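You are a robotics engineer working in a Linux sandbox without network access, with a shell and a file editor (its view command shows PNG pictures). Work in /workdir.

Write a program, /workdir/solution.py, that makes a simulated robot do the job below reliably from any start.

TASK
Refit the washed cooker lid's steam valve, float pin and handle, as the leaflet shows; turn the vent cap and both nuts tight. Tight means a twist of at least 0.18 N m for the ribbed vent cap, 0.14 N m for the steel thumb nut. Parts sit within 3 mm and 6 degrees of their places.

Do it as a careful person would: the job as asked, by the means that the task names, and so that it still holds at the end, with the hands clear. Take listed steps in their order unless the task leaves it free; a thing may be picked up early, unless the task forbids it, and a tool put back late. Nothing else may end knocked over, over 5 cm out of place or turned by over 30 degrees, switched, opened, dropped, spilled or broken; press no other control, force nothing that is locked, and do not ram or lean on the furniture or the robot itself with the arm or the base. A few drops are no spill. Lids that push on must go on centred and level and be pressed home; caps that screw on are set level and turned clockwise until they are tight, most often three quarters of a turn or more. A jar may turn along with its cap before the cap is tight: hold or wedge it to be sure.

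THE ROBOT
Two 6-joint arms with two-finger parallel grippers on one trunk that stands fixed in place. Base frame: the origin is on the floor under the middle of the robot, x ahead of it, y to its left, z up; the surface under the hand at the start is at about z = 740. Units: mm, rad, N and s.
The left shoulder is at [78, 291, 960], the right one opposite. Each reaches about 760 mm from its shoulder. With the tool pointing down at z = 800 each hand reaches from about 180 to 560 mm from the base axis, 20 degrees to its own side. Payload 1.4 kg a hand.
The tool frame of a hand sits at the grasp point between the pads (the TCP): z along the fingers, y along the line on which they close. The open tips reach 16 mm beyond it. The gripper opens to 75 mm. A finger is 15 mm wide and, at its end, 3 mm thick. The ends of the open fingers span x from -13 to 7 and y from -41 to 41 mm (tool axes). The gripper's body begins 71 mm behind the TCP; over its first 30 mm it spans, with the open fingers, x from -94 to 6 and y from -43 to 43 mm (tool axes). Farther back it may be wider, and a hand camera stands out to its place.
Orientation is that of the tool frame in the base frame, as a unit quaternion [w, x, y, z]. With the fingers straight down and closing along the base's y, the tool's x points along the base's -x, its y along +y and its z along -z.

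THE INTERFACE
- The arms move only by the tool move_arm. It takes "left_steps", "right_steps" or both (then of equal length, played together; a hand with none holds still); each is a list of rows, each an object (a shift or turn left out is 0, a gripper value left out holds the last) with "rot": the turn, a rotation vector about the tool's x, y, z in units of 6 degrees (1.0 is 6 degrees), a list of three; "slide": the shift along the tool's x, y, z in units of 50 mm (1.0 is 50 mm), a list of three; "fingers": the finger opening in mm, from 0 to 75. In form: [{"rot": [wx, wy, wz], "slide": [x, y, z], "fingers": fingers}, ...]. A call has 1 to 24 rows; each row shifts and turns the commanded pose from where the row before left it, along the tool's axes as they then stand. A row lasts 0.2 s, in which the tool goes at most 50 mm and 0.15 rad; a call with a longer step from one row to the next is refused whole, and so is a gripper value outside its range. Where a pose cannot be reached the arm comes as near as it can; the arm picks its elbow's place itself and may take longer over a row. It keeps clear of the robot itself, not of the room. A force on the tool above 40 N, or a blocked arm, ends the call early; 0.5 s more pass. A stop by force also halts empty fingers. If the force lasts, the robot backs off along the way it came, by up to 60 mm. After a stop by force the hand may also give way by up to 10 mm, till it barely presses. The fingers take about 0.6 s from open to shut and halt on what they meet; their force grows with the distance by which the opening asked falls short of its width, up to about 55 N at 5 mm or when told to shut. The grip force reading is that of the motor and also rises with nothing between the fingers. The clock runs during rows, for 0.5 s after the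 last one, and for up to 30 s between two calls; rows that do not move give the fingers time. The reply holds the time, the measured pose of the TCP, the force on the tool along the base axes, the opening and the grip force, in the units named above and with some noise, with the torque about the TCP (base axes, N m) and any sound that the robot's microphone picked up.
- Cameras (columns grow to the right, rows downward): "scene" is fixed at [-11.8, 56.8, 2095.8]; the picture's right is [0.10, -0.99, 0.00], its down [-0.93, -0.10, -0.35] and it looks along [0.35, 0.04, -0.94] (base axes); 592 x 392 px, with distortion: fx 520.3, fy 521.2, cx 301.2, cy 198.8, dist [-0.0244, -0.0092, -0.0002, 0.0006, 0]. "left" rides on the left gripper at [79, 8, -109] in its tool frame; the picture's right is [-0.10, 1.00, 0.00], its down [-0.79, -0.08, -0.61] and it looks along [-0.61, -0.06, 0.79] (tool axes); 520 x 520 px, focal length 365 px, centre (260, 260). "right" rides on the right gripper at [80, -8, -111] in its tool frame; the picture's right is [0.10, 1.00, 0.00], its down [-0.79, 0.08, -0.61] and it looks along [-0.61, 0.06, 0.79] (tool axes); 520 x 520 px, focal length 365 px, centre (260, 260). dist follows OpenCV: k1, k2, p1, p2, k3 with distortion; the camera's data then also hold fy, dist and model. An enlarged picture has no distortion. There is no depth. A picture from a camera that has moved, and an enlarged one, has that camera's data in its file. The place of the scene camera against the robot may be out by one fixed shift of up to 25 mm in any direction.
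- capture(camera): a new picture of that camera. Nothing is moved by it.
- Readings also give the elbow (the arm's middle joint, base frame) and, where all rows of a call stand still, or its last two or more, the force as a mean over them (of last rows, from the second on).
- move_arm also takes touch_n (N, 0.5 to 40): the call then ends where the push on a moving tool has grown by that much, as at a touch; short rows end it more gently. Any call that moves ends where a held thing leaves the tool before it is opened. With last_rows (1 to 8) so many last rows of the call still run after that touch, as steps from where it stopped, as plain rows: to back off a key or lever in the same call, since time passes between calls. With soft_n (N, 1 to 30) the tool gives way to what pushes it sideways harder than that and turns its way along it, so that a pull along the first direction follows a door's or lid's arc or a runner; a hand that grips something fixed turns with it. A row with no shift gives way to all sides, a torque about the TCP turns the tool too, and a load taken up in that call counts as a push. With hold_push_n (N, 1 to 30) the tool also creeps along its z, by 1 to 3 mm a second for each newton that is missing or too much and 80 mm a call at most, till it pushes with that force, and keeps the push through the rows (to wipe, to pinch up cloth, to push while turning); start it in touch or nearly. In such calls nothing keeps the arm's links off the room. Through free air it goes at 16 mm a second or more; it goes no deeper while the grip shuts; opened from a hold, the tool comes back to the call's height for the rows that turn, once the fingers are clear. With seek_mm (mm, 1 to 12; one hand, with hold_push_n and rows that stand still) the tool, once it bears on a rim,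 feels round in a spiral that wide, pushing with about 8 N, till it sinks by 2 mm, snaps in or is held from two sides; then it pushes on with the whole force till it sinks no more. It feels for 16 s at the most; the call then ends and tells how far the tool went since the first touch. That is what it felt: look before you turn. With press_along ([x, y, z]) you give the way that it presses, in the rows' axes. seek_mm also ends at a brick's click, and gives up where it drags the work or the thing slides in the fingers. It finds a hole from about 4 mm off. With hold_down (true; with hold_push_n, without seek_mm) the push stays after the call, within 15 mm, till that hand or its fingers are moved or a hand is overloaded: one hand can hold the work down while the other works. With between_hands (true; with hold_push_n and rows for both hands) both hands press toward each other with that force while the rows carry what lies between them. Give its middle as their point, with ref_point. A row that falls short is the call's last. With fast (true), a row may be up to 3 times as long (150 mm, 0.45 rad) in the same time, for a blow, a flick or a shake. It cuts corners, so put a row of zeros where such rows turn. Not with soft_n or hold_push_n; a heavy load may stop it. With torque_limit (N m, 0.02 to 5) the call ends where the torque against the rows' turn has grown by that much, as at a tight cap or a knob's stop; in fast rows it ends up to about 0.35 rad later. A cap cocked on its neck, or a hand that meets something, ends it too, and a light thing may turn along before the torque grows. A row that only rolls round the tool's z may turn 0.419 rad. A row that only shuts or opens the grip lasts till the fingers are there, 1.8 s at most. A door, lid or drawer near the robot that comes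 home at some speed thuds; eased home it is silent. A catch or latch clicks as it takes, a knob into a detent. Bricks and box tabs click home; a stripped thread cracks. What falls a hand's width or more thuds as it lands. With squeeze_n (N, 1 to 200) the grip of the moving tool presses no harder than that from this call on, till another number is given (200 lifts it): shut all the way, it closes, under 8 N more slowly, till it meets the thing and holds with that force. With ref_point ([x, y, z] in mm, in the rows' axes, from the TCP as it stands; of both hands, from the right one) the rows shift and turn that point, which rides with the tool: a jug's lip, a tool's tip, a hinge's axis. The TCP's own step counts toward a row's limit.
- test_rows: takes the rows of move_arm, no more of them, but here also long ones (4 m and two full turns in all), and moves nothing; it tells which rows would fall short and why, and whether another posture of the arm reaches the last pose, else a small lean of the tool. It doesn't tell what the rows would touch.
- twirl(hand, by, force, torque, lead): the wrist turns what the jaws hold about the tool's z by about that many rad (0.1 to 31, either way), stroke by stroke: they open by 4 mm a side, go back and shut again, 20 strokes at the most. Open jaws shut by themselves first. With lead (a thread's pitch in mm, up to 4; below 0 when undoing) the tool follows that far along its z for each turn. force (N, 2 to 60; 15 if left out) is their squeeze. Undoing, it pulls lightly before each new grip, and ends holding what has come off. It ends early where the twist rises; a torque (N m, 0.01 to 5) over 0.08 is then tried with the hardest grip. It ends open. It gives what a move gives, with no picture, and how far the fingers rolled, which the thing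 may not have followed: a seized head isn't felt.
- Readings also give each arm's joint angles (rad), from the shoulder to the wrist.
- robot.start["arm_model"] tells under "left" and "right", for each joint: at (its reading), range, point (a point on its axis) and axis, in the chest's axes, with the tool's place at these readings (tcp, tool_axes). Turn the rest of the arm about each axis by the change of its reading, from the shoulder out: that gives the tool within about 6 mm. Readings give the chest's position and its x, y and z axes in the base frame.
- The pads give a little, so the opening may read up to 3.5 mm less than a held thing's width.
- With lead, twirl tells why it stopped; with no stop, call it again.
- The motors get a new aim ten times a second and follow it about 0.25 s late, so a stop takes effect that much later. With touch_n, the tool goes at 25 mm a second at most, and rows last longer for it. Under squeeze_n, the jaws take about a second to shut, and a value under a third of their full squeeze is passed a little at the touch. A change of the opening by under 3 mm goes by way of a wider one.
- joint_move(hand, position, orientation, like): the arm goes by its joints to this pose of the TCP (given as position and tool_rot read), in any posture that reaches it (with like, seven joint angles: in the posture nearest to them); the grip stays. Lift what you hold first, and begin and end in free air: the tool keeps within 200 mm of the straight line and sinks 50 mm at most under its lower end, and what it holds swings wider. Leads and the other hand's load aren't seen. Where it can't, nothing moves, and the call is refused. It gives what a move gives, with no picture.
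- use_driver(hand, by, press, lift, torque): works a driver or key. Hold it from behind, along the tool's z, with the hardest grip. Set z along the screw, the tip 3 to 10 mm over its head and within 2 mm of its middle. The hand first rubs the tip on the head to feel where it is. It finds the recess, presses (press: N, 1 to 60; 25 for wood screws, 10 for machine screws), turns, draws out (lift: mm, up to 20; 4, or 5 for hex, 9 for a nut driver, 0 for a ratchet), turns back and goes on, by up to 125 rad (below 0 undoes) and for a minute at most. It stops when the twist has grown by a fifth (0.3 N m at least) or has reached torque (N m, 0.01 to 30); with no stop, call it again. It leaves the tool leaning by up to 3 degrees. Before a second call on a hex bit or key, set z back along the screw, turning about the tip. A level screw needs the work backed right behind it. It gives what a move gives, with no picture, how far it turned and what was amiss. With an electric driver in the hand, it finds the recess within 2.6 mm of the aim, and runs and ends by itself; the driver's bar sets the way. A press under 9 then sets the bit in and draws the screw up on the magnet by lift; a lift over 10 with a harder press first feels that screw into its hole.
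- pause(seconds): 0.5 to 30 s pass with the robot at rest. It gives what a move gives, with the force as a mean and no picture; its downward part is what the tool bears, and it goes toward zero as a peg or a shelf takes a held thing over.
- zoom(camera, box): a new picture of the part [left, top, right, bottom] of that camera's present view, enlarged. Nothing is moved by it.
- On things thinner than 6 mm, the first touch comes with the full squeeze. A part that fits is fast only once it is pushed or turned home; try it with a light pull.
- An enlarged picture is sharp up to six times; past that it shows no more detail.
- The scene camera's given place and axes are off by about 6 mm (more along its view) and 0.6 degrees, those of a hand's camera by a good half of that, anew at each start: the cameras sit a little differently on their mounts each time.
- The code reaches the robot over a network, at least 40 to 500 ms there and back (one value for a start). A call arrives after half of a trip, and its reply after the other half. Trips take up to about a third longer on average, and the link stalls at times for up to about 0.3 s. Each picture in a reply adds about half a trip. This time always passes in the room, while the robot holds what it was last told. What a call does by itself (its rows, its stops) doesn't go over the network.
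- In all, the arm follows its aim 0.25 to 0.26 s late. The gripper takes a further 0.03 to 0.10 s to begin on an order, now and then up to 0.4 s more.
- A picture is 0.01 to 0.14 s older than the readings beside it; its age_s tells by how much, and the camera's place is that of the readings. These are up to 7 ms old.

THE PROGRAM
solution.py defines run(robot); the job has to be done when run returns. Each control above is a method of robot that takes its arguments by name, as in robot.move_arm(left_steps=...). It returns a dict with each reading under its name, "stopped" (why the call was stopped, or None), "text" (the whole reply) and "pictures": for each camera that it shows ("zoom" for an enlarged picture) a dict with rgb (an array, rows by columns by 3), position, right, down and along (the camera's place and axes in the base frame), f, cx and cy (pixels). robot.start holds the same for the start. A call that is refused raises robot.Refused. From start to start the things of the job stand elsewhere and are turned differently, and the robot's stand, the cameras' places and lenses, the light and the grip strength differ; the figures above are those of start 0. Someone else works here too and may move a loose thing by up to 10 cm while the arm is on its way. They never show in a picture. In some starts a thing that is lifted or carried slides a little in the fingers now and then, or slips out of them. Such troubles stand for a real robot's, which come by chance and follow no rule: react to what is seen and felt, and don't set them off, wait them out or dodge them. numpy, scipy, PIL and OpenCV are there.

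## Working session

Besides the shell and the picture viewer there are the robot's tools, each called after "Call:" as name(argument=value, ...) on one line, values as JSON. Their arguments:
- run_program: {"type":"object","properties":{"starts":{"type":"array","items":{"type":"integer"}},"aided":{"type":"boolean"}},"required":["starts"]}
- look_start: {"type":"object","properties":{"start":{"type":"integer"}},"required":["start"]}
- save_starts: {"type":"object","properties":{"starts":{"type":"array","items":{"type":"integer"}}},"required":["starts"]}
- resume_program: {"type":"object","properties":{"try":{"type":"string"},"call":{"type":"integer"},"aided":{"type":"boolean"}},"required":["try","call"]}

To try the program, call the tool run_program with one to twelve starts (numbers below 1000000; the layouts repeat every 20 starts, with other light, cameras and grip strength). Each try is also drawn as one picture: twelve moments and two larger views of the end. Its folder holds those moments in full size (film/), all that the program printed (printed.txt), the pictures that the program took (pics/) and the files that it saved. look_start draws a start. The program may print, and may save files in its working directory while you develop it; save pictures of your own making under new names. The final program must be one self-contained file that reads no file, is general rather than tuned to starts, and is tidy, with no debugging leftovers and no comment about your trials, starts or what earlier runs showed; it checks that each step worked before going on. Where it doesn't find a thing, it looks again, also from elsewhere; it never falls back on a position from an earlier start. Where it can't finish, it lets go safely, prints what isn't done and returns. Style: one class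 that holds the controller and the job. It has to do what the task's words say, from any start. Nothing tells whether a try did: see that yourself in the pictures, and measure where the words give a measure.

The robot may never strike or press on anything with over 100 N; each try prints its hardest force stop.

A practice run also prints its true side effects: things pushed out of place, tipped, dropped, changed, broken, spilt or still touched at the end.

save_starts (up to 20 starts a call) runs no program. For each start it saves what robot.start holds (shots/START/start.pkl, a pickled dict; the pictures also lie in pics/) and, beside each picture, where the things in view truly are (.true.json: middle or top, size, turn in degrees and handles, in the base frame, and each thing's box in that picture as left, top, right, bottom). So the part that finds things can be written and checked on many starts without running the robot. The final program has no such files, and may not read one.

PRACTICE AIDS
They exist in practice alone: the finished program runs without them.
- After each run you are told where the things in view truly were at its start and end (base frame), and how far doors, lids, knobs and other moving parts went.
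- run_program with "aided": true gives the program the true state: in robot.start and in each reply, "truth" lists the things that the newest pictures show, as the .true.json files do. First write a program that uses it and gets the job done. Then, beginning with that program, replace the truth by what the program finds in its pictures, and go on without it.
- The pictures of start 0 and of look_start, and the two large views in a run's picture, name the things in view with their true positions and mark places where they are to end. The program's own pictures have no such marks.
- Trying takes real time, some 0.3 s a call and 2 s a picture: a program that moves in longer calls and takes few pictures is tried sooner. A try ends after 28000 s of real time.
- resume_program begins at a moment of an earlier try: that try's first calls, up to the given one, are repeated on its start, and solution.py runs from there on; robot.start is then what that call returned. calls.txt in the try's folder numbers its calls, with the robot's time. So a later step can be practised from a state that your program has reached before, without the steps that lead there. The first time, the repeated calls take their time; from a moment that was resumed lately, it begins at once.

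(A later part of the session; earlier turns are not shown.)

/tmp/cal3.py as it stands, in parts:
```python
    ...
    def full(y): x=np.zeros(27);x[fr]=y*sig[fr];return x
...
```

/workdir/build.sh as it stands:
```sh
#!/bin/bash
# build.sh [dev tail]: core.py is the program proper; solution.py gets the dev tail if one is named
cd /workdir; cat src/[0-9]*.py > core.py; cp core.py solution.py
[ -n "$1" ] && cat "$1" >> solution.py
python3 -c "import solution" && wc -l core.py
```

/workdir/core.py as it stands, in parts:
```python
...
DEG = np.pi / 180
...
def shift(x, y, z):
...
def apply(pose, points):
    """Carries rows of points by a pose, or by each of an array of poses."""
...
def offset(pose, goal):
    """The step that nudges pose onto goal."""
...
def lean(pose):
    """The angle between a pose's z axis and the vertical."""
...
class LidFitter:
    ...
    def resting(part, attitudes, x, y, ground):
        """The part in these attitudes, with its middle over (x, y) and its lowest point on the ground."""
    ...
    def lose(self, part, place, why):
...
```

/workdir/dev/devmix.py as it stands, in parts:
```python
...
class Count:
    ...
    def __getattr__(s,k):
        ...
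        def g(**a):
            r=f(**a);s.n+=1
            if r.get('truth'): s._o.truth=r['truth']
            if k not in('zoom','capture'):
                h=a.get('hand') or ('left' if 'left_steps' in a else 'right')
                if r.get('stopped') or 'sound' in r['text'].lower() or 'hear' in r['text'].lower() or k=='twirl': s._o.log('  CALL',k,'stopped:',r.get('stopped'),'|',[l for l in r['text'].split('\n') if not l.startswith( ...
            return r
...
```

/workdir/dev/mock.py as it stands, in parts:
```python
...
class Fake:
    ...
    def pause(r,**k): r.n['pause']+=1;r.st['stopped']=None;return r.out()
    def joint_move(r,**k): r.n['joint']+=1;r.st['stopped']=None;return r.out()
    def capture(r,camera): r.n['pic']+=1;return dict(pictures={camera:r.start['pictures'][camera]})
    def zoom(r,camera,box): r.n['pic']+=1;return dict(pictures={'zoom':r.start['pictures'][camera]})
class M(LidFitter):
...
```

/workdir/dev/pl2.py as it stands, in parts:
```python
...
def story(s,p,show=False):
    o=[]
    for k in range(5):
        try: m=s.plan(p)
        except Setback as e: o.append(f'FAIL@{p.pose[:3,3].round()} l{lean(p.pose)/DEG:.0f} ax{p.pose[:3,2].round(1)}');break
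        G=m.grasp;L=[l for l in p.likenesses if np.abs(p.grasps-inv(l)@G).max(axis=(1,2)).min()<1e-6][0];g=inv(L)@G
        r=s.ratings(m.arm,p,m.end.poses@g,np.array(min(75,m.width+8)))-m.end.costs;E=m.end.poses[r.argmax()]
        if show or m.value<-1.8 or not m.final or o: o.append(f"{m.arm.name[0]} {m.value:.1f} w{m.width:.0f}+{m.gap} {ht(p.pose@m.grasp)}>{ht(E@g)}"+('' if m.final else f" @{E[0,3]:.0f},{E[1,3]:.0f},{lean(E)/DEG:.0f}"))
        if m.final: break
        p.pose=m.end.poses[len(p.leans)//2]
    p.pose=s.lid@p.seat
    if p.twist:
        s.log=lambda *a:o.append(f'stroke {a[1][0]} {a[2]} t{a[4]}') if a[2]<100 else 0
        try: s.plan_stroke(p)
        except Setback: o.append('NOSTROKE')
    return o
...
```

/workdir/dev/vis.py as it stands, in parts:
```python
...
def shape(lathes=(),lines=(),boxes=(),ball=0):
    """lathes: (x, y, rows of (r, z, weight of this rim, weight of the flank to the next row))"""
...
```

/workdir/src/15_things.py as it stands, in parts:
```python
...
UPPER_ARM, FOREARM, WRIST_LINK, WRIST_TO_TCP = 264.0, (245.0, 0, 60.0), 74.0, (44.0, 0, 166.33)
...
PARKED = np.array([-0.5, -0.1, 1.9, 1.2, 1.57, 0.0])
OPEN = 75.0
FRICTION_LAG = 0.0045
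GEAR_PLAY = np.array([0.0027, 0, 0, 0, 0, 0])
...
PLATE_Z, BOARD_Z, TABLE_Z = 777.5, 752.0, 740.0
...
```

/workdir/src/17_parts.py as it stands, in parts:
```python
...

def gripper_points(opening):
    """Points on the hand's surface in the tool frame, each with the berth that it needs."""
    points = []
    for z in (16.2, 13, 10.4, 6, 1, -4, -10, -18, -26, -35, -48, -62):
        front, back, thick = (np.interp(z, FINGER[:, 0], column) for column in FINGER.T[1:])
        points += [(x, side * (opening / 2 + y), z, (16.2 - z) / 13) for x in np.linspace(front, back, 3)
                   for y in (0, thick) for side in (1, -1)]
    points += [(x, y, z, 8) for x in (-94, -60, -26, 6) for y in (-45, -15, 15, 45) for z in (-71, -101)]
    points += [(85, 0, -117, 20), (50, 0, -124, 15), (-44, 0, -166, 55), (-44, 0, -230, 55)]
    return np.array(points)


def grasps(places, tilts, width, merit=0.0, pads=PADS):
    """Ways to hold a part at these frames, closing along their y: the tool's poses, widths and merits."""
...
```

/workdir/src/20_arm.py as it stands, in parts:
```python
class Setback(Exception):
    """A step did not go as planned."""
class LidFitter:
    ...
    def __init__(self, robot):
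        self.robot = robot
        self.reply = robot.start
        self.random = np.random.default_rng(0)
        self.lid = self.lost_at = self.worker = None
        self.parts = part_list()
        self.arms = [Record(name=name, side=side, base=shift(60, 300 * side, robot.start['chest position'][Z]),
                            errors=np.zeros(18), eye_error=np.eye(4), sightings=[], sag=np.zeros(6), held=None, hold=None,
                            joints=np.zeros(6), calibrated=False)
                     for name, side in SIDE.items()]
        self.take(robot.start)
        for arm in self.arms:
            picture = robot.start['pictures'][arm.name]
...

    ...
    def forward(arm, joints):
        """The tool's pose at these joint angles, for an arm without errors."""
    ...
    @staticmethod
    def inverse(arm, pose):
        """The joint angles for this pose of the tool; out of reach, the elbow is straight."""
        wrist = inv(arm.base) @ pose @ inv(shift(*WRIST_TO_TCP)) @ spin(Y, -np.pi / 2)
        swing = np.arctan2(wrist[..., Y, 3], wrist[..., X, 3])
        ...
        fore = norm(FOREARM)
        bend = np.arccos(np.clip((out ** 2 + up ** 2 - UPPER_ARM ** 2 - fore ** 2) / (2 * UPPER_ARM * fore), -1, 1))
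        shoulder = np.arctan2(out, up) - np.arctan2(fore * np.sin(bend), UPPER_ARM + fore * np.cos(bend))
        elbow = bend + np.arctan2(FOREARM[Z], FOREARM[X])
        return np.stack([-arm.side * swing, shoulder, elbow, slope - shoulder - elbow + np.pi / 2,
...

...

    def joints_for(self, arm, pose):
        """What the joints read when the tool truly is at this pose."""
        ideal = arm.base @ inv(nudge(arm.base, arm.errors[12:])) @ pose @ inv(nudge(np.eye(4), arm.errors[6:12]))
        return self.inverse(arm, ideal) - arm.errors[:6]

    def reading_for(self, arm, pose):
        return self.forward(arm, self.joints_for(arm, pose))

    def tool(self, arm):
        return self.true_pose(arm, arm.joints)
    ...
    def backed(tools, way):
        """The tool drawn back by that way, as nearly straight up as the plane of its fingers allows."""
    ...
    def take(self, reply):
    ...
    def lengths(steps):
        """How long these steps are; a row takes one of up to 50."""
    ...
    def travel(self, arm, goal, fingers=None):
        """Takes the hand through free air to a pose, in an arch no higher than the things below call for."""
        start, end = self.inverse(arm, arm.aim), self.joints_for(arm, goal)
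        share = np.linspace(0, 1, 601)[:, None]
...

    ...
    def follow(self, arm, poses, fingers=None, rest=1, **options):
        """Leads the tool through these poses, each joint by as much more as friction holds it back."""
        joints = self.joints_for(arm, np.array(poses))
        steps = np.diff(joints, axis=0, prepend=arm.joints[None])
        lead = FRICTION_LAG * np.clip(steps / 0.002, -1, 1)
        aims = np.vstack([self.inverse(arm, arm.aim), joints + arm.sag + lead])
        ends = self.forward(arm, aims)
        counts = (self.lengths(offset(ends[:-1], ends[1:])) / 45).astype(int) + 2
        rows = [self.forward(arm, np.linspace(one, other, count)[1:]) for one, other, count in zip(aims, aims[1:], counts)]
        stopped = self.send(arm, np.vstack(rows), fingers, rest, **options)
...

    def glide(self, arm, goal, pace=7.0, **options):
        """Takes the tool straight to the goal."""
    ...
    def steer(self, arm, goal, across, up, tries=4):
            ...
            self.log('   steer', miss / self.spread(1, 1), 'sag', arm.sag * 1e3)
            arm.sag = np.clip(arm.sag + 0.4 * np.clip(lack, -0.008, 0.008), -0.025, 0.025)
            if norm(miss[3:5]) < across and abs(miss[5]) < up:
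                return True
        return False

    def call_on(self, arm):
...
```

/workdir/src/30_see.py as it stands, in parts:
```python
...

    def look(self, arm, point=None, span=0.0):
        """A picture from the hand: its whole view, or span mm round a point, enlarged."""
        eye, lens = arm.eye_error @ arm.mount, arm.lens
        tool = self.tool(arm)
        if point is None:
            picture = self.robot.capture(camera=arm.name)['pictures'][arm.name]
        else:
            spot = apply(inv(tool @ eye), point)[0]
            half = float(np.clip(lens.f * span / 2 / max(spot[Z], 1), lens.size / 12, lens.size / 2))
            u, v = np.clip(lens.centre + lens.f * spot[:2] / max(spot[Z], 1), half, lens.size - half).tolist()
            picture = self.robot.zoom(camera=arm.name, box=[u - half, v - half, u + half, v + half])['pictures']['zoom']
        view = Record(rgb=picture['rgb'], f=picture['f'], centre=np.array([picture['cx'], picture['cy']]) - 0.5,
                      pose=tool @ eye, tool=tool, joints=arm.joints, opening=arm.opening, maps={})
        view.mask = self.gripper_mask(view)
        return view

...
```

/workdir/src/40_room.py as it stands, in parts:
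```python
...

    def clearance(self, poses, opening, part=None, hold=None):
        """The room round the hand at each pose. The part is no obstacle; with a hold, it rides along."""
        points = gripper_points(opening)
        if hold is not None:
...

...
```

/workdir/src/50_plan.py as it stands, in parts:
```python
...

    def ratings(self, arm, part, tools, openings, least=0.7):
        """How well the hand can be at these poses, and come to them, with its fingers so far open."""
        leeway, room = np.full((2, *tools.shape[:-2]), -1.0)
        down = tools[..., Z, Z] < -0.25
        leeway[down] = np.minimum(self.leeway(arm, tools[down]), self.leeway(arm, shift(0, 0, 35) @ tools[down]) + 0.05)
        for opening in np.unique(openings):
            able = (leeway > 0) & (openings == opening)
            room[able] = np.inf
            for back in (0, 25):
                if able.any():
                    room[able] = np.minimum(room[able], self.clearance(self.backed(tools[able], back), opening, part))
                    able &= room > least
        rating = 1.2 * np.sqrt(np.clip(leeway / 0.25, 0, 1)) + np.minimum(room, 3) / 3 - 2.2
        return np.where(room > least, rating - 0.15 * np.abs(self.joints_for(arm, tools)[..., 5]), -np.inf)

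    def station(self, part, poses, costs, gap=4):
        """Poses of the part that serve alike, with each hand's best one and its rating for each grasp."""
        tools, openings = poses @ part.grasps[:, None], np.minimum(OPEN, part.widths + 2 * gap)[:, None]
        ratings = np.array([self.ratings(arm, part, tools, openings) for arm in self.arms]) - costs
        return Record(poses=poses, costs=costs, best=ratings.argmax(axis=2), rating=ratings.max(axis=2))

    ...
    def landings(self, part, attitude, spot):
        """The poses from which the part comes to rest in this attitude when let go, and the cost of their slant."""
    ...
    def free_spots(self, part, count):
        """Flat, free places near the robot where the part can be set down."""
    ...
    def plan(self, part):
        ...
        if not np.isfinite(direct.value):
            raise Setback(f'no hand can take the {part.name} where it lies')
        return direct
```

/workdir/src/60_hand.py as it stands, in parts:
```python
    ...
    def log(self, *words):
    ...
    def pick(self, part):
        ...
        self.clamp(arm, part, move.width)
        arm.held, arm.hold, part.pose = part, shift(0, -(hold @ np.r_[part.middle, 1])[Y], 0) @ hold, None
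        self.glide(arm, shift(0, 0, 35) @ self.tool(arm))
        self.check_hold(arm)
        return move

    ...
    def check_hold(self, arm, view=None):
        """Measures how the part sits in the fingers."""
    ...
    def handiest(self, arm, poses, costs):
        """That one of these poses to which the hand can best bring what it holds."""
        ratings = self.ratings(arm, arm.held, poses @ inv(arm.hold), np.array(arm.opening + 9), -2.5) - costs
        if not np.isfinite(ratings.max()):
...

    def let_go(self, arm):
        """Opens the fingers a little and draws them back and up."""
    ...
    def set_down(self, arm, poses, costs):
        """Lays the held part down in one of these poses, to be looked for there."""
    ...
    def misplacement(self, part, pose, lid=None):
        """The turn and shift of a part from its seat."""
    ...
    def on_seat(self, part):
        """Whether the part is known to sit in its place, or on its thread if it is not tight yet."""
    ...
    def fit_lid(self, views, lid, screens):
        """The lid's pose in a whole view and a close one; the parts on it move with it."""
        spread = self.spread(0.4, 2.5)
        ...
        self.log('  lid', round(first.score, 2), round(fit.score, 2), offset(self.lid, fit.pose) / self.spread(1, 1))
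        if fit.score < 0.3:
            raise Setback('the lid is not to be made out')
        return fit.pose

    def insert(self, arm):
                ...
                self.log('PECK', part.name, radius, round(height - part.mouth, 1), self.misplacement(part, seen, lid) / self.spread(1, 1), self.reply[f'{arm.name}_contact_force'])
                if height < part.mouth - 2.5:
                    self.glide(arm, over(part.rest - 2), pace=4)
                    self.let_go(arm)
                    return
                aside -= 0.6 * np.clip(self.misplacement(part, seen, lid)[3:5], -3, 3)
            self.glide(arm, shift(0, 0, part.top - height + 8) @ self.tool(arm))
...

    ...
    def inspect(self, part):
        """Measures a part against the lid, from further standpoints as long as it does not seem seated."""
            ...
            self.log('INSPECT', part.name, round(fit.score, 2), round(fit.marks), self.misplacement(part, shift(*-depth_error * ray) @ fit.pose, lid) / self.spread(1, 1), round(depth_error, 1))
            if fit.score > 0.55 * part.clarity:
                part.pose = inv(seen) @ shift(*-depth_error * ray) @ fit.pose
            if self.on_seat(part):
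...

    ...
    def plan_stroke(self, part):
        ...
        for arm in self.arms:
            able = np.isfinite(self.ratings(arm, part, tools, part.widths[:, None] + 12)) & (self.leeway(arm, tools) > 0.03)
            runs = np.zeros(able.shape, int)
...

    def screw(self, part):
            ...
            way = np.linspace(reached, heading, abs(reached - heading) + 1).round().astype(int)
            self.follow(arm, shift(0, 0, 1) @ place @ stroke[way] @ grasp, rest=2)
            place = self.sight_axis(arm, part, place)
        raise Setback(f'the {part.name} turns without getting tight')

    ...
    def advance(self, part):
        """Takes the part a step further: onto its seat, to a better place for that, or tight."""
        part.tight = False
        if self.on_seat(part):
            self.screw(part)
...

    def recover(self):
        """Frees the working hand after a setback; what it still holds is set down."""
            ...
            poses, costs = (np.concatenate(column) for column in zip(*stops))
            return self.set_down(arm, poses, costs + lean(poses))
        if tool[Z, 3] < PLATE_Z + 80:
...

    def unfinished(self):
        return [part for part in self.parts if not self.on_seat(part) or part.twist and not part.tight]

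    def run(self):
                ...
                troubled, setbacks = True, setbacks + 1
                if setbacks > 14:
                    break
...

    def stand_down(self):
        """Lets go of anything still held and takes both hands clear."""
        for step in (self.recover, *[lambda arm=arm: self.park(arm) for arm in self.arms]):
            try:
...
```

```bash
cd /workdir; cp -r src /tmp/src_ctx6; cat > /tmp/ed.py <<'E'
import re
def sub(f,a,b,n=1):
    p='/workdir/src/'+f;s=open(p).read();assert s.count(a)>=1 and (n==0 or s.count(a)==n),(f,a,s.count(a));open(p,'w').write(s.replace(a,b))
E
cat > /tmp/e1.py <<'E'
from ed import sub
# arm
sub('20_arm.py','''    def inverse(arm, pose):
        """The joint angles for this pose of the tool; out of reach, the elbow is straight."""''','''    def inverse(arm, pose, least_bend=0.0):
        """The joint angles for this pose of the tool, or as near to it as the elbow's least bend allows."""''')
sub('20_arm.py','''        bend = np.arccos(np.clip((out ** 2 + up ** 2 - UPPER_ARM ** 2 - fore ** 2) / (2 * UPPER_ARM * fore), -1, 1))
''','''        stretch = (out ** 2 + up ** 2 - UPPER_ARM ** 2 - fore ** 2) / (2 * UPPER_ARM * fore)
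        bend = np.arccos(np.clip(stretch, -1, np.cos(least_bend)))
''')
sub('20_arm.py','elbow = bend + np.arctan2(FOREARM[Z], FOREARM[X])','elbow = bend + STRAIGHT')
sub('20_arm.py','def joints_for(self, arm, pose):','def joints_for(self, arm, pose, least_bend=0.0):')
sub('20_arm.py','return self.inverse(arm, ideal) - arm.errors[:6]','return self.inverse(arm, ideal, least_bend) - arm.errors[:6]')
sub('20_arm.py','''    def reading_for(self, arm, pose):
        return self.forward(arm, self.joints_for(arm, pose))

''','')
sub('20_arm.py','start, end = self.inverse(arm, arm.aim), self.joints_for(arm, goal)','start, end = self.inverse(arm, arm.aim), self.joints_for(arm, goal, LEAST_BEND)')
sub('20_arm.py','''holds it back."""
        joints = self.joints_for(arm, np.array(poses))''','''holds it back.

        A nearly straight elbow moves slowly, since its friction then reads as a large force.
        """
        joints = self.joints_for(arm, np.array(poses), LEAST_BEND)''')
sub('20_arm.py','''        counts = (self.lengths(offset(ends[:-1], ends[1:])) / 45).astype(int) + 2
''','''        bends = np.maximum(np.minimum(aims[:-1, 2], aims[1:, 2]) - STRAIGHT, LEAST_BEND)
        counts = np.maximum(self.lengths(offset(ends[:-1], ends[1:])) / 45, np.abs(np.diff(aims[:, 2])) / (0.15 * bends))
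        counts = counts.astype(int) + 2
''')
sub('20_arm.py','''            arm.sag = np.clip(arm.sag + 0.4 * np.clip(lack, -0.008, 0.008), -0.025, 0.025)
            if norm(miss[3:5]) < across and abs(miss[5]) < up:
                return True
        return False
''','''            if norm(miss[3:]) < 6:
                arm.sag = np.clip(arm.sag + 0.4 * np.clip(lack, -0.008, 0.008), -0.025, 0.025)
            if norm(miss[3:5]) < across and abs(miss[5]) < up:
                return
        if norm(miss[3:]) > 3 + 2 * up:
            arm.sag = np.zeros(6)
            raise Setback(f'the {arm.name} hand falls short of its goal')
''')
sub('15_things.py','OPEN = 75.0\n','STRAIGHT, LEAST_BEND = np.arctan2(FOREARM[Z], FOREARM[X]), 0.28\nOPEN = 75.0\n')
sub('20_arm.py','''        self.lid = self.lost_at = self.worker = None
''','''        self.lid = self.lost_at = self.current = None
''')
sub('20_arm.py','''        self.take(robot.start)
''','''        self.worker = self.arms[0]
        self.take(robot.start)
''')
# look
sub('30_see.py','''    def look(self, arm, point=None, span=0.0):
        """A picture from the hand: its whole view, or span mm round a point, enlarged."""
        eye, lens = arm.eye_error @ arm.mount, arm.lens
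        tool = self.tool(arm)
        if point is None:
            picture = self.robot.capture(camera=arm.name)['pictures'][arm.name]
        else:
            spot = apply(inv(tool @ eye), point)[0]
            half = float(np.clip(lens.f * span / 2 / max(spot[Z], 1), lens.size / 12, lens.size / 2))
            u, v = np.clip(lens.centre + lens.f * spot[:2] / max(spot[Z], 1), half, lens.size - half).tolist()
            picture = self.robot.zoom(camera=arm.name, box=[u - half, v - half, u + half, v + half])['pictures']['zoom']
        view = Record(rgb=picture['rgb'], f=picture['f'], centre=np.array([picture['cx'], picture['cy']]) - 0.5,
                      pose=tool @ eye, tool=tool, joints=arm.joints, opening=arm.opening, maps={})
''','''    def shoot(self, arm, point, span):
        if point is None:
            return self.robot.capture(camera=arm.name)['pictures'][arm.name]
        lens, spot = arm.lens, apply(inv(self.tool(arm) @ arm.eye_error @ arm.mount), point)[0]
        half = float(np.clip(lens.f * span / 2 / max(spot[Z], 1), lens.size / 12, lens.size / 2))
        u, v = np.clip(lens.centre + lens.f * spot[:2] / max(spot[Z], 1), half, lens.size - half).tolist()
        return self.robot.zoom(camera=arm.name, box=[u - half, v - half, u + half, v + half])['pictures']['zoom']

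    def look(self, arm, point=None, span=0.0):
        """A picture from the hand at rest: its whole view, or span mm round a point, enlarged."""
        for _ in range(4):
            picture, tool = self.shoot(arm, point, span), self.tool(arm)
            if norm((arm.read @ arm.mount)[:3, 3] - picture['position']) < 2.2:
                break
            self.log('  moving', (arm.read @ arm.mount)[:3, 3] - picture['position'])
            self.take(self.robot.pause(seconds=0.7))
        view = Record(rgb=picture['rgb'], f=picture['f'], centre=np.array([picture['cx'], picture['cy']]) - 0.5,
                      pose=tool @ arm.eye_error @ arm.mount, tool=tool, joints=arm.joints, opening=arm.opening, maps={})
''')
# closed fingers
sub('17_parts.py','''def gripper_points(opening):
    """Points on the hand's surface in the tool frame, each with the berth that it needs."""''','''def gripper_points(opening, gap):
    """Points on the hand in the tool frame, each with the berth that it needs; the fingers are to shut by gap."""''')
sub('17_parts.py','for y in (0, thick) for side in (1, -1)]\n    points +=','for y in (-gap, thick) for side in (1, -1)]\n    points +=')
sub('40_room.py','def clearance(self, poses, opening, part=None, hold=None):','def clearance(self, poses, opening, part=None, hold=None, gap=0.0):')
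sub('40_room.py','points = gripper_points(opening)','points = gripper_points(opening, gap)')
sub('50_plan.py','''    def ratings(self, arm, part, tools, openings, least=0.7):
        """How well the hand can be at these poses, and come to them, with its fingers so far open."""
        leeway, room = np.full((2, *tools.shape[:-2]), -1.0)
''','''    def ratings(self, arm, part, tools, widths, gap, least=0.7):
        """How well the hand can come to these poses and grip there, its fingers open by a gap on each side."""
        leeway, room = np.full((2, *tools.shape[:-2]), -np.inf)
''')
sub('50_plan.py','''        for opening in np.unique(openings):
            able = (leeway > 0) & (openings == opening)
            room[able] = np.inf
            for back in (0, 25):
                if able.any():
                    room[able] = np.minimum(room[able], self.clearance(self.backed(tools[able], back), opening, part))
                    able &= room > least
        rating = 1.2 * np.sqrt(np.clip(leeway / 0.25, 0, 1)) + np.minimum(room, 3) / 3 - 2.2
''','''        for width in np.unique(widths):
            able = (leeway > 0) & (widths == width)
            room[able] = np.inf
            for back, shut in ((0, gap), (25, 0)):
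                if able.any():
                    left = self.clearance(self.backed(tools[able], back), width + 2 * gap, part, gap=shut)
                    room[able] = np.minimum(room[able], left)
                    able &= room > least
        rating = 1.2 * np.sqrt(np.clip(leeway / 0.25, 0, 1)) + np.minimum(room, 3) / 3 - 2.2
        rating -= 3 * np.maximum(tools[..., Z, Z] + 0.62, 0)
''')
sub('50_plan.py','''        tools, openings = poses @ part.grasps[:, None], np.minimum(OPEN, part.widths + 2 * gap)[:, None]
        ratings = np.array([self.ratings(arm, part, tools, openings) for arm in self.arms]) - costs
''','''        tools = poses @ part.grasps[:, None]
        ratings = np.array([self.ratings(arm, part, tools, part.widths[:, None], gap) for arm in self.arms]) - costs
''')
sub('50_plan.py',"raise Setback(f'no hand can take the {part.name} where it lies')","self.lose(part, part.pose, 'lies where no hand can take it')")
sub('60_hand.py','np.array(arm.opening + 9), -2.5)','np.array(arm.opening), 4.5, -2.5)')
sub('60_hand.py','part.widths[:, None] + 12))','part.widths[:, None], 6))')
# pick
sub('60_hand.py',"shift(0, -(hold @ np.r_[part.middle, 1])[Y], 0) @ hold","shift(0, -(hold @ move.grasp)[Y, 3], 0) @ hold")
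sub('60_hand.py','''        self.check_hold(arm)
        goal = self.handiest(arm, poses, costs)''','''        with suppress(Setback):
            self.check_hold(arm)
        goal = self.handiest(arm, poses, costs)''')
sub('60_hand.py','''        if fit.score < 0.3:
            raise Setback('the lid is not to be made out')
        return fit.pose''','''        return fit.pose if fit.score > 0.3 else lid''')
sub('60_hand.py','''"""The lid's pose in a whole view and a close one; the parts on it move with it."""''','''"""The lid's pose in a whole view and a close one; where they show too little of it, the pose given."""''')
sub('60_hand.py','''                if height < part.mouth - 2.5:
''','''                miss = self.misplacement(part, seen, lid)[3:5]
                if height < part.mouth - 2.5 and norm(miss) < 4:
''')
sub('60_hand.py','np.clip(self.misplacement(part, seen, lid)[3:5], -3, 3)','np.clip(miss, -3, 3)')
sub('60_hand.py','''            if fit.score > 0.55 * part.clarity:
                part.pose = inv(seen)''','''            if fit.score > 0.55 * part.clarity and self.misplacement(part, fit.pose, lid)[5] > -4:
                part.pose = inv(seen)''')
sub('60_hand.py','''            self.follow(arm, shift(0, 0, 1) @ place @ stroke[way] @ grasp, rest=2)
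''','''            lifts = np.minimum(3 * np.arange(1, len(way) + 1), 8)
            self.follow(arm, shift(0, 0, lifts) @ place @ stroke[way] @ grasp, rest=2)
''')
sub('60_hand.py','''        part.tight = False
        if self.on_seat(part):''','''        self.current, part.tight = part, False
        if self.on_seat(part):''')
s=open('/workdir/src/60_hand.py').read()
i=s.index('    def recover(self):');j=s.index('    def unfinished(self):')
s=s[:i]+'''    def free_hand(self):
        """Takes the working hand off the work; what it still holds is set down."""
        arm = self.worker
        part, tool = arm.held, self.tool(arm)
        if part is not None and arm.opening > 4:
            self.glide(arm, shift(0, 0, 35) @ tool)
            attitudes = [pose for pose in part.attitudes[::1 if part.round else 5] if not 10 * DEG < lean(pose) < 45 * DEG]
            stops = [self.landings(part, attitude, spot) for spot in self.free_spots(part, 2)
                     for attitude in [*attitudes, tool @ arm.hold]]
            poses, costs = (np.concatenate(column) for column in zip(*stops))
            return self.set_down(arm, poses, costs + np.minimum(lean(poses), 1) + 2 * np.abs(np.sin(2 * lean(poses))))
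        if part is not None:
            arm.held, arm.hold, self.lost_at = None, None, tool[:3, 3]
        if tool[Z, 3] < PLATE_Z + 80:
            self.let_go(arm)

    def recover(self):
        """Frees the hand after a setback, and looks whether a part that it left at its seat sits there."""
        arm, part = self.worker, self.current
        at_seat = part is not None and norm((self.tool(arm) - self.lid @ part.seat)[:2, 3]) < 25
        slipped = arm.held is not None and arm.opening <= 4
        self.free_hand()
        if at_seat and (slipped or self.on_seat(part)):
            self.inspect(part)

'''+s[j:]
s=s.replace('for step in (self.recover, *','for step in (self.free_hand, *').replace('if setbacks > 14:','if setbacks > 24:')
open('/workdir/src/60_hand.py','w').write(s)
E
cd /tmp && python3 e1.py && cd /workdir && grep -n "reading_for\|self.steer(" src/*.py | grep -v "^src/60_hand.py:[0-9]*: *self.steer" ; sed -i 's/r=s.ratings(m.arm,p,m.end.poses@g,np.array(min(75,m.width+8)))/r=s.ratings(m.arm,p,m.end.poses@g,np.array(m.width),4)/' dev/pl2.py; ./build.sh dev/t_f.py; export OMP_NUM_THREADS=1; (python3 dev/pl2.py 0 1 2 3 4 5 6 7 8 9 > /tmp/o1 2>&1 & python3 dev/pl2.py 10 11 12 13 14 15 16 17 18 19 > /tmp/o2 2>&1; wait); cat /tmp/o1 /tmp/o2
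```

```text
1483 core.py
0 46s pin: l -1.7 w16+7 h-2 t-2>h-120 t0 @366,130,90 / l -2.3 w16+7 h-120 t-40>h-30 t50
1 10s 
2 10s pin: l -2.2 w16+7 h45 t55>h-45 t55
3 41s nut: l -2.4 w22+7 h-27 t41 c15>h75 t-50
4 11s ring: l -2.2 w55+7 h46 t49>h-30 t45 | cap: stroke l 67.5 t55 | pin: l -0.3 w16+7 h-0 t20>h-45 t20 @360,0,0 / r -1.4 w16+7 h45 t40>h15 t40
5 9s 
6 11s 
7 13s 
8 23s ring: l -1.2 w55+7 h-1 t10>h-45 t10 @360,0,0 / r -3.0 w55+7 h45 t50>h15 t55 | ball: r -2.2 w16+7 h45 t48>h15 t53 | cap: r -2.1 w52+7 h44 t60>h15 t60 / stroke r 52.5 t60 | pin: l -2.7 w16+7 h-15 t55>h-45 t55 @360,0,0 / r -1.6 w16+7 h45 t50>h15 t50 | nut: stroke l 90.0 t60 | nut: r -3.6 w22+7 h-1 t45>h15 t45 / stroke r 97.5 t45
9 10s 
10 12s 
11 20s handle: r -2.5 w12+7 h75 t14>h0 t15 c72 @320,-306,18 / r -0.2 w18+7 h-0 t15>h90 t15
12 13s 
13 9s 
14 43s nut: r -2.1 w22+7 h-64 t32 c14>h90 t30 c15 @360,132,90 / l -1.7 w22+7 h90 t-35>h-15 t55
15 55s pin: l -1.9 w23+7 h-4 t30>h30 t0 @326,-70,90 / r -2.3 w16+7 h120 t-40>h30 t50
16 18s pin: l -2.1 w16+7 h0 t55>h-45 t55 | nut: r -2.0 w22+7 h7 t51>h150 t-40 | nut: r -2.5 w22+4 h14 t40>h15 t40
17 10s 
18 10s 
19 46s nut: r -3.3 w22+7 h-15 t50>h90 t-22 c-15 @359,7,107 / r -1.6 w22+7 h90 t40>h-75 t-50
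```

```bash
cd /workdir; cat > /tmp/e2.py <<'E'
from ed import sub
sub('60_hand.py','''            stops = [self.landings(part, attitude, spot) for spot in self.free_spots(part, 2)
                     for attitude in [*attitudes, tool @ arm.hold]]
''','''            spots = self.free_spots(part, 2)
            stops = [self.landings(part, attitude, spot) for spot in spots for attitude in attitudes]
            stops += [(self.resting(part, tool @ arm.hold[None], *spot), [5]) for spot in spots]
''')
sub('60_hand.py','costs + np.minimum(lean(poses), 1) + 2 * np.abs(np.sin(2 * lean(poses))))','costs + lean(poses))')
E
cd /tmp; python3 e2.py; cd /workdir; sed -i 's/^MAXSET,MAXT=.*/MAXSET,MAXT=10,5200/' dev/t_f.py
python3 - <<'E'
s=open('/workdir/dev/mock.py').read()
s=s.replace("def capture(r,camera): r.n['pic']+=1;return dict(pictures={camera:r.start['pictures'][camera]})","def pic(r,c): r.n['pic']+=1;a=next(a for a in r.s.arms if a.name==c);return dict(r.start['pictures'][c],position=(a.read@a.mount)[:3,3])\n    def capture(r,camera): return dict(pictures={camera:r.pic(camera)})").replace("r.n['pic']+=1;return dict(pictures={'zoom':r.start['pictures'][camera]})","return dict(pictures={'zoom':r.pic(camera)})")
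open('/workdir/dev/mock.py','w').write(s)
s=open('/workdir/dev/devmix.py').read()
s=s.replace("s._o.log('  CALL',k,'stopped:',r.get('stopped'),'|',","s._o.log('  CALL',k,'stopped:',r.get('stopped'),r.get(h+'_joint angles'),r.get(h+'_position'),r.get(h+'_contact_force'),'|',")
open('/workdir/dev/devmix.py','w').write(s)
E
./build.sh dev/t_f.py; export OMP_NUM_THREADS=1; (python3 dev/mock.py 031_start49 0 STROKE > /tmp/o1 2>&1; python3 dev/mock.py 034_start8 0 STROKE >> /tmp/o1 2>&1) & python3 dev/mock.py 034_start11 0.12 X > /tmp/o2 2>&1; wait; cat /tmp/o1 /tmp/o2
```

```text
1484 core.py
== /031_start49
STROKE left 150.0 tilt 30 [11.    0.   22.52]
STROKE left 210.0 tilt 15 [ 3.72  0.   21.14]
STROKE right 217.5 tilt 15 [ 3.72  0.   21.14]
{'move': 503, 'joint': 128, 'pause': 35, 'pic': 152} 3002 rows; cpu 27 low {'sealing ring': -19.2, 'valve body': -3.6, 'valve ball': -2.4, 'float pin': -5.8, 'handle': -5.3, 'left nut': -1.0, 'right nut': -1.1}
== s/034_start8
STROKE right 45.0 tilt 55 [19.3   0.   14.91]
STROKE left 90.0 tilt 60 [ 9.09  0.   13.25]
STROKE right 97.5 tilt 40 [ 7.75  0.   19.04]
{'move': 579, 'joint': 163, 'pause': 38, 'pic': 188} 3267 rows; cpu 31 low {'sealing ring': -24.3, 'valve body': -13.8, 'valve ball': -4.8, 'vent cap': -14.6, 'float pin': -53.9, 'handle': -12.4, 'left nut': -2.9, 'right nut': -1.6}
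== /034_start11
Setback: the sealing ring is not to be seen in the fingers
Setback: the valve ball is not where it was
Setback: the left nut is not where it was
Setback: the left nut is not to be seen on its thread
Setback: the left nut is not to be seen on its thread
Setback: the right nut is not to be seen on its thread
Setback: the right nut is not to be seen on its thread
Setback: the right nut is not to be seen on its thread
Setback: the right nut is not to be seen on its thread
{'move': 483, 'joint': 165, 'pause': 59, 'pic': 171} 3425 rows; cpu 46 low {'sealing ring': -56.5, 'valve body': -3.3, 'valve ball': -15.2, 'float pin': -5.7, 'handle': -49.2, 'left nut': -3.4}
```

Call:
run_program(starts=[60,64,68,69,71,73,72,75,77,78,67,74])

```text
start 60: the program ran to its end; ended at 1730 s after 974 calls; force stops 0; side effects: none; picture: runs/035_start60/film.png
truly, at the start (base frame, mm): orange sealing ring middle [334.0, 97.0, 744.0], turned -85.0 degrees; steam valve body middle [637.0, 426.0, 766.0], turned -74.0 degrees; steel valve ball middle [426.0, 461.0, 748.0], turned 12.0 degrees; red float pin middle [405.0, 407.0, 748.0], turned 89.0 degrees; bow handle middle [472.0, -286.0, 760.0], turned -148.0 degrees; ribbed vent cap middle [676.0, 314.0, 771.0], turned -179.0 degrees; steel thumb nut middle [534.0, -176.0, 759.0], turned -73.0 degrees; steel thumb nut middle [397.0, 31.0, 747.0], turned 97.0 degrees; spare cooker lid middle [565.0, 17.0, 776.0], turned -90.0 degrees; grey work board middle [610.0, 147.0, 755.0], turned -90.0 degrees
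truly, at the end (base frame, mm): orange sealing ring middle [606.0, 51.0, 782.0], turned -71.0 degrees; red float pin middle [604.0, -39.0, 790.0], turned 15.0 degrees; bow handle middle [526.0, 17.0, 798.0], turned -91.0 degrees; ribbed vent cap middle [606.0, 51.0, 805.0], turned 134.0 degrees; steel thumb nut middle [524.0, -54.0, 792.0], turned -88.0 degrees; steel thumb nut middle [526.0, 90.0, 792.0], turned 78.0 degrees; rice cooker plug middle [278.0, -748.0, 778.0], turned -90.0 degrees
truly, parts that move: power strip switch turns from -12 (shut) to 12 (open) degrees: 12 at the start, 12 to 12 on the way, 12 at the end
Setback: the float pin is not where it was
Setback: the left hand falls short of its goal

start 64: the program ran to its end; ended at 2446 s after 1519 calls; force stops 0; side effects: none; picture: runs/035_start64/film.png
truly, at the start (base frame, mm): orange sealing ring middle [370.0, 274.0, 744.0], turned -121.0 degrees; steam valve body middle [496.0, 196.0, 760.0], turned 99.0 degrees; steel valve ball middle [544.0, 475.0, 760.0], turned 131.0 degrees; red float pin middle [498.0, 414.0, 751.0], turned 90.0 degrees; bow handle middle [470.0, -308.0, 760.0], turned -42.0 degrees; ribbed vent cap middle [733.0, 215.0, 771.0], turned -116.0 degrees; steel thumb nut middle [474.0, -151.0, 747.0], turned -30.0 degrees; steel thumb nut middle [667.0, -275.0, 759.0], turned -125.0 degrees; grey work board middle [660.0, 97.0, 755.0], turned -90.0 degrees; spare cooker lid middle [615.0, -33.0, 776.0], turned -90.0 degrees
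truly, at the end (base frame, mm): orange sealing ring middle [657.0, 1.0, 782.0], turned -91.0 degrees; red float pin middle [654.0, -89.0, 790.0], turned 16.0 degrees; bow handle middle [576.0, -33.0, 798.0], turned 89.0 degrees; ribbed vent cap middle [656.0, 1.0, 805.0], turned -161.0 degrees; steel thumb nut middle [577.0, 40.0, 792.0], turned -54.0 degrees; steel thumb nut middle [574.0, -104.0, 792.0], turned -144.0 degrees
Setback: the valve ball sits badly in the fingers
Setback: the valve ball sits badly in the fingers
Setback: the valve ball sits badly in the fingers
Setback: the valve ball sits badly in the fingers
Setback: the valve ball sits badly in the fingers
Setback: the valve ball sits badly in the fingers
Setback: the left hand falls short of its goal
Setback: the right hand falls short of its goal

start 68: the program ran to its end; ended at 2127 s after 1369 calls; force stops 0; side effects: none; picture: runs/035_start68/film.png
truly, at the start (base frame, mm): orange sealing ring middle [465.0, 284.0, 744.0], turned -73.0 degrees; steam valve body middle [501.0, 117.0, 754.0], turned 126.0 degrees; steel valve ball middle [496.0, 215.0, 748.0], turned 9.0 degrees; red float pin middle [755.0, 159.0, 763.0], turned 128.0 degrees; bow handle middle [519.0, -323.0, 760.0], turned 131.0 degrees; ribbed vent cap middle [576.0, 197.0, 771.0], turned -159.0 degrees; steel thumb nut middle [544.0, -200.0, 747.0], turned 134.0 degrees; steel thumb nut middle [712.0, -345.0, 747.0], turned 51.0 degrees; spare cooker lid middle [665.0, -83.0, 776.0], turned -90.0 degrees
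truly, at the end (base frame, mm): orange sealing ring middle [706.0, -48.0, 782.0], turned -134.0 degrees; red float pin middle [705.0, -138.0, 790.0], turned 67.0 degrees; bow handle middle [626.0, -83.0, 798.0], turned -91.0 degrees; ribbed vent cap middle [706.0, -48.0, 805.0], turned 155.0 degrees; steel thumb nut middle [626.0, -10.0, 792.0], turned 102.0 degrees; steel thumb nut middle [625.0, -154.0, 792.0], turned -16.0 degrees
Setback: the fingers missed the right nut
Setback: the right nut is not where it was
Setback: the right hand falls short of its goal

start 69: the program ran to its end; ended at 887 s after 513 calls; force stops 4, the hardest at 40 N; side effects: none; picture: runs/035_start69/film.png
truly, at the start (base frame, mm): orange sealing ring middle [429.0, 581.0, 753.0], turned -32.0 degrees; steam valve body middle [547.0, 226.0, 766.0], turned 11.0 degrees; steel valve ball middle [577.0, 390.0, 760.0], turned -81.0 degrees; red float pin middle [393.0, 414.0, 751.0], turned 57.0 degrees; bow handle middle [578.0, -149.0, 772.0], turned -77.0 degrees; ribbed vent cap middle [391.0, 227.0, 766.0], turned -37.0 degrees; steel thumb nut middle [386.0, -209.0, 747.0], turned -50.0 degrees; steel thumb nut middle [516.0, -196.0, 747.0], turned -26.0 degrees; spare cooker lid middle [515.0, 67.0, 776.0], turned -90.0 degrees; grey work board middle [560.0, 197.0, 755.0], turned -90.0 degrees
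truly, at the end (base frame, mm): orange sealing ring middle [556.0, 101.0, 782.0], turned -130.0 degrees; red float pin middle [554.0, 11.0, 790.0], turned 11.0 degrees; bow handle middle [607.0, -143.0, 762.0], turned -78.0 degrees; ribbed vent cap middle [556.0, 101.0, 805.0], turned -126.0 degrees; steel thumb nut middle [516.0, -196.0, 747.0], turned -26.0 degrees; spare cooker lid middle [515.0, 67.0, 776.0], turned -91.0 degrees; grey work board middle [560.0, 197.0, 755.0], turned -90.0 degrees
Setback: the sealing ring is not where it was
Setback: the sealing ring is not where it was
Setback: the right hand was stopped: stopped in row 3 (right hand): the force on the tool passed its limit at 40 N (the readings are from after the stop); the commanded pose is now the measured one
Setback: the right hand was stopped: stopped in row 2 (right hand): the force on the tool passed its limit at 40 N (the readings are from after the stop); the commanded pose is now the measured one
Setback: the right hand was stopped: stopped in row 3 (right hand): the force on the tool passed its limit at 40 N (the readings are from after the stop); the commanded pose is now the measured one
Setback: the right hand was stopped: stopped in row 4 (right hand): the force on the tool passed its limit at 40 N (the readings are from after the stop); the commanded pose is now the measured one
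Setback: the handle is not where it was
Setback: the handle lies where no hand can take it
Setback: the handle lies where no hand can take it
Setback: the handle lies where no hand can take it
Setback: the handle lies where no hand can take it

start 71: the program ran to its end; ended at 2961 s after 1385 calls; force stops 0; side effects: none; picture: runs/035_start71/film.png
truly, at the start (base frame, mm): orange sealing ring middle [297.0, 216.0, 744.0], turned -27.0 degrees; steam valve body middle [522.0, 175.0, 766.0], turned 143.0 degrees; red float pin middle [361.0, 83.0, 751.0], turned -56.0 degrees; bow handle middle [356.0, -219.0, 750.0], turned -104.0 degrees; ribbed vent cap middle [468.0, 277.0, 771.0], turned -50.0 degrees; steel thumb nut middle [539.0, -329.0, 747.0], turned -150.0 degrees; steel thumb nut middle [350.0, -22.0, 747.0], turned 23.0 degrees; spare cooker lid middle [515.0, -33.0, 776.0], turned -90.0 degrees; grey work board middle [560.0, 97.0, 755.0], turned -90.0 degrees
truly, at the end (base frame, mm): orange sealing ring middle [555.0, 2.0, 782.0], turned 32.0 degrees; red float pin middle [554.0, -88.0, 790.0], turned -86.0 degrees; bow handle middle [253.0, -287.0, 760.0], turned -147.0 degrees; ribbed vent cap middle [556.0, 1.0, 805.0], turned -98.0 degrees; steel thumb nut middle [539.0, -329.0, 747.0], turned -150.0 degrees; steel thumb nut middle [350.0, -22.0, 747.0], turned 23.0 degrees; spare cooker lid middle [515.0, -33.0, 776.0], turned -91.0 degrees
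Setback: the right hand falls short of its goal
Setback: the handle is not where it was
Setback: not to be found: handle
Setback: not to be found: handle

start 73: the program ran to its end; ended at 1662 s after 950 calls; force stops 0; side effects: none; picture: runs/035_start73/film.png
truly, at the start (base frame, mm): orange sealing ring middle [498.0, 405.0, 756.0], turned 35.0 degrees; steam valve body middle [393.0, 402.0, 759.0], turned -75.0 degrees; steel valve ball middle [550.0, 168.0, 760.0], turned -87.0 degrees; red float pin middle [574.0, 110.0, 763.0], turned -91.0 degrees; bow handle middle [461.0, -189.0, 772.0], turned -166.0 degrees; ribbed vent cap middle [364.0, 223.0, 759.0], turned -110.0 degrees; steel thumb nut middle [511.0, -347.0, 747.0], turned 104.0 degrees; steel thumb nut middle [508.0, -301.0, 747.0], turned -131.0 degrees; spare cooker lid middle [515.0, -33.0, 776.0], turned -90.0 degrees; grey work board middle [560.0, 97.0, 755.0], turned -90.0 degrees
truly, at the end (base frame, mm): orange sealing ring middle [555.0, 1.0, 782.0], turned -12.0 degrees; red float pin middle [554.0, -89.0, 790.0], turned -121.0 degrees; bow handle middle [475.0, -32.0, 798.0], turned -91.0 degrees; ribbed vent cap middle [556.0, 1.0, 805.0], turned -141.0 degrees; steel thumb nut middle [474.0, -104.0, 792.0], turned 106.0 degrees; steel thumb nut middle [476.0, 40.0, 792.0], turned 172.0 degrees
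Setback: the right hand falls short of its goal
Setback: the right hand falls short of its goal

start 72: the program ran to its end; ended at 1315 s after 848 calls; force stops 0; side effects: none; picture: runs/035_start72/film.png
truly, at the start (base frame, mm): orange sealing ring middle [427.0, 528.0, 753.0], turned 128.0 degrees; steam valve body middle [357.0, 196.0, 754.0], turned -40.0 degrees; steel valve ball middle [501.0, 291.0, 760.0], turned -8.0 degrees; red float pin middle [596.0, 239.0, 763.0], turned -140.0 degrees; bow handle middle [555.0, -213.0, 769.0], turned -74.0 degrees; ribbed vent cap middle [602.0, 325.0, 771.0], turned 119.0 degrees; steel thumb nut middle [365.0, 91.0, 747.0], turned 55.0 degrees; steel thumb nut middle [348.0, -11.0, 747.0], turned -108.0 degrees; spare cooker lid middle [515.0, 17.0, 776.0], turned -90.0 degrees; grey work board middle [560.0, 147.0, 755.0], turned -90.0 degrees
truly, at the end (base frame, mm): orange sealing ring middle [556.0, 51.0, 782.0], turned 21.0 degrees; red float pin middle [554.0, -39.0, 790.0], turned -150.0 degrees; bow handle middle [475.0, 17.0, 798.0], turned 89.0 degrees; ribbed vent cap middle [556.0, 51.0, 805.0], turned 76.0 degrees; steel thumb nut middle [476.0, 90.0, 792.0], turned 42.0 degrees; steel thumb nut middle [474.0, -54.0, 792.0], turned -150.0 degrees; power strip switch middle [395.0, -748.0, 781.0], turned to 12.0 degrees (shut -12.0, open 12.0)
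truly, parts that move: power strip switch turns from -12 (shut) to 12 (open) degrees: 12 at the start, 12 to 12 on the way, 12 at the end

start 75: the program ran to its end; ended at 1653 s after 919 calls; force stops 0; side effects: none; picture: runs/035_start75/film.png
truly, at the start (base frame, mm): orange sealing ring middle [506.0, 143.0, 756.0], turned -81.0 degrees; steam valve body middle [583.0, 279.0, 766.0], turned -25.0 degrees; steel valve ball middle [388.0, 223.0, 748.0], turned 32.0 degrees; red float pin middle [396.0, 356.0, 748.0], turned 86.0 degrees; bow handle middle [373.0, -136.0, 760.0], turned -105.0 degrees; ribbed vent cap middle [502.0, 474.0, 771.0], turned -95.0 degrees; steel thumb nut middle [373.0, 19.0, 747.0], turned -1.0 degrees; steel thumb nut middle [555.0, -263.0, 759.0], turned 82.0 degrees; spare cooker lid middle [515.0, -33.0, 776.0], turned -90.0 degrees; grey work board middle [560.0, 97.0, 755.0], turned -90.0 degrees
truly, at the end (base frame, mm): orange sealing ring middle [556.0, 2.0, 782.0], turned -96.0 degrees; red float pin middle [554.0, -89.0, 790.0], turned 35.0 degrees; bow handle middle [475.0, -32.0, 798.0], turned -91.0 degrees; ribbed vent cap middle [556.0, 1.0, 805.0], turned -153.0 degrees; steel thumb nut middle [476.0, 40.0, 792.0], turned -8.0 degrees; steel thumb nut middle [474.0, -104.0, 792.0], turned 86.0 degrees; power strip switch middle [395.0, -798.0, 781.0], turned to 12.0 degrees (shut -12.0, open 12.0)
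truly, parts that move: power strip switch turns from -12 (shut) to 12 (open) degrees: 12 at the start, 12 to 12 on the way, 12 at the end

start 77: the program ran to its end; ended at 7157 s after 2361 calls; force stops 0; side effects: none; picture: runs/035_start77/film.png
truly, at the start (base frame, mm): orange sealing ring middle [422.0, 150.0, 756.0], turned -104.0 degrees; steam valve body middle [495.0, 146.0, 766.0], turned 106.0 degrees; steel valve ball middle [433.0, 329.0, 760.0], turned -34.0 degrees; red float pin middle [379.0, 278.0, 751.0], turned 155.0 degrees; bow handle middle [348.0, -267.0, 760.0], turned -97.0 degrees; ribbed vent cap middle [597.0, 232.0, 771.0], turned -13.0 degrees; steel thumb nut middle [577.0, -331.0, 759.0], turned 4.0 degrees; steel thumb nut middle [557.0, -248.0, 759.0], turned 112.0 degrees; spare cooker lid middle [515.0, -83.0, 776.0], turned -90.0 degrees; grey work board middle [560.0, 47.0, 755.0], turned -90.0 degrees
truly, at the end (base frame, mm): orange sealing ring middle [422.0, 150.0, 756.0], turned -104.0 degrees; steam valve body middle [495.0, 146.0, 766.0], turned 106.0 degrees; steel valve ball middle [433.0, 329.0, 760.0], turned -34.0 degrees; red float pin middle [379.0, 278.0, 751.0], turned 155.0 degrees; bow handle middle [348.0, -267.0, 760.0], turned -97.0 degrees; ribbed vent cap middle [597.0, 232.0, 771.0], turned -13.0 degrees; steel thumb nut middle [577.0, -331.0, 759.0], turned 4.0 degrees; steel thumb nut middle [557.0, -248.0, 759.0], turned 112.0 degrees; spare cooker lid middle [515.0, -83.0, 776.0], turned -90.0 degrees; grey work board middle [560.0, 47.0, 755.0], turned -90.0 degrees
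Setback: not to be found: valve ball
Setback: not to be found: valve ball
Setback: not to be found: valve ball
Setback: not to be found: valve ball
Setback: not to be found: valve ball
Setback: not to be found: valve ball
Setback: not to be found: valve ball
Setback: not to be found: valve ball
Setback: not to be found: valve ball
Setback: not to be found: valve ball
Setback: not to be found: valve ball

start 78: the program ran to its end; ended at 2158 s after 1140 calls; force stops 0; side effects: none; picture: runs/035_start78/film.png
truly, at the start (base frame, mm): orange sealing ring middle [284.0, 160.0, 744.0], turned 176.0 degrees; steam valve body middle [537.0, 256.0, 766.0], turned -46.0 degrees; red float pin middle [611.0, 302.0, 763.0], turned 37.0 degrees; bow handle middle [372.0, -213.0, 767.0], turned -119.0 degrees; ribbed vent cap middle [484.0, 556.0, 771.0], turned 119.0 degrees; steel thumb nut middle [345.0, -33.0, 747.0], turned -51.0 degrees; steel thumb nut middle [547.0, -174.0, 759.0], turned -80.0 degrees; grey work board middle [560.0, 197.0, 755.0], turned -90.0 degrees; spare cooker lid middle [515.0, 67.0, 776.0], turned -90.0 degrees
truly, at the end (base frame, mm): orange sealing ring middle [557.0, 101.0, 782.0], turned 175.0 degrees; red float pin middle [554.0, 11.0, 790.0], turned 6.0 degrees; bow handle middle [475.0, 68.0, 798.0], turned -91.0 degrees; ribbed vent cap middle [556.0, 101.0, 805.0], turned 59.0 degrees; steel thumb nut middle [476.0, 140.0, 792.0], turned -64.0 degrees; steel thumb nut middle [474.0, -4.0, 792.0], turned -96.0 degrees; power strip switch middle [395.0, -698.0, 781.0], turned to 12.0 degrees (shut -12.0, open 12.0); grey work board middle [560.0, 197.0, 755.0], turned -90.0 degrees
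truly, parts that move: power strip switch turns from -12 (shut) to 12 (open) degrees: 12 at the start, 12 to 12 on the way, 12 at the end
Setback: the valve ball lies where no hand can take it

start 67: the program ran to its end; ended at 1416 s after 922 calls; force stops 0; side effects: none; picture: runs/035_start67/film.png
truly, at the start (base frame, mm): orange sealing ring middle [497.0, 163.0, 756.0], turned 95.0 degrees; steam valve body middle [564.0, 276.0, 766.0], turned 103.0 degrees; steel valve ball middle [487.0, 60.0, 760.0], turned -38.0 degrees; red float pin middle [425.0, 253.0, 763.0], turned 5.0 degrees; bow handle middle [375.0, -257.0, 768.0], turned -14.0 degrees; ribbed vent cap middle [369.0, 215.0, 759.0], turned 10.0 degrees; steel thumb nut middle [347.0, -40.0, 747.0], turned -115.0 degrees; steel thumb nut middle [357.0, -108.0, 747.0], turned 101.0 degrees; spare cooker lid middle [515.0, -83.0, 776.0], turned -90.0 degrees; grey work board middle [560.0, 47.0, 755.0], turned -90.0 degrees
truly, at the end (base frame, mm): orange sealing ring middle [556.0, -50.0, 782.0], turned 64.0 degrees; red float pin middle [554.0, -139.0, 790.0], turned -11.0 degrees; bow handle middle [475.0, -83.0, 798.0], turned 89.0 degrees; ribbed vent cap middle [556.0, -49.0, 805.0], turned 8.0 degrees; steel thumb nut middle [476.0, -10.0, 792.0], turned -153.0 degrees; steel thumb nut middle [474.0, -154.0, 792.0], turned 53.0 degrees
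Setback: the left nut is not to be seen on its thread
Setback: the left hand falls short of its goal
Setback: the left nut is not to be seen on its thread

start 74: the program ran to its end; ended at 1452 s after 890 calls; force stops 0; side effects: none; picture: runs/035_start74/film.png
truly, at the start (base frame, mm): orange sealing ring middle [306.0, -130.0, 744.0], turned 20.0 degrees; steam valve body middle [578.0, 197.0, 766.0], turned 39.0 degrees; steel valve ball middle [374.0, 359.0, 748.0], turned 66.0 degrees; red float pin middle [475.0, 100.0, 763.0], turned -24.0 degrees; bow handle middle [510.0, -248.0, 772.0], turned 0.0 degrees; ribbed vent cap middle [602.0, 117.0, 771.0], turned 107.0 degrees; steel thumb nut middle [568.0, -291.0, 759.0], turned 54.0 degrees; steel thumb nut middle [567.0, -343.0, 750.0], turned 26.0 degrees; spare cooker lid middle [515.0, -83.0, 776.0], turned -90.0 degrees
truly, at the end (base frame, mm): orange sealing ring middle [556.0, -49.0, 782.0], turned 17.0 degrees; red float pin middle [554.0, -139.0, 790.0], turned -55.0 degrees; bow handle middle [475.0, -82.0, 798.0], turned 89.0 degrees; ribbed vent cap middle [556.0, -49.0, 805.0], turned 91.0 degrees; steel thumb nut middle [476.0, -10.0, 792.0], turned 49.0 degrees; steel thumb nut middle [474.0, -154.0, 792.0], turned 20.0 degrees
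```

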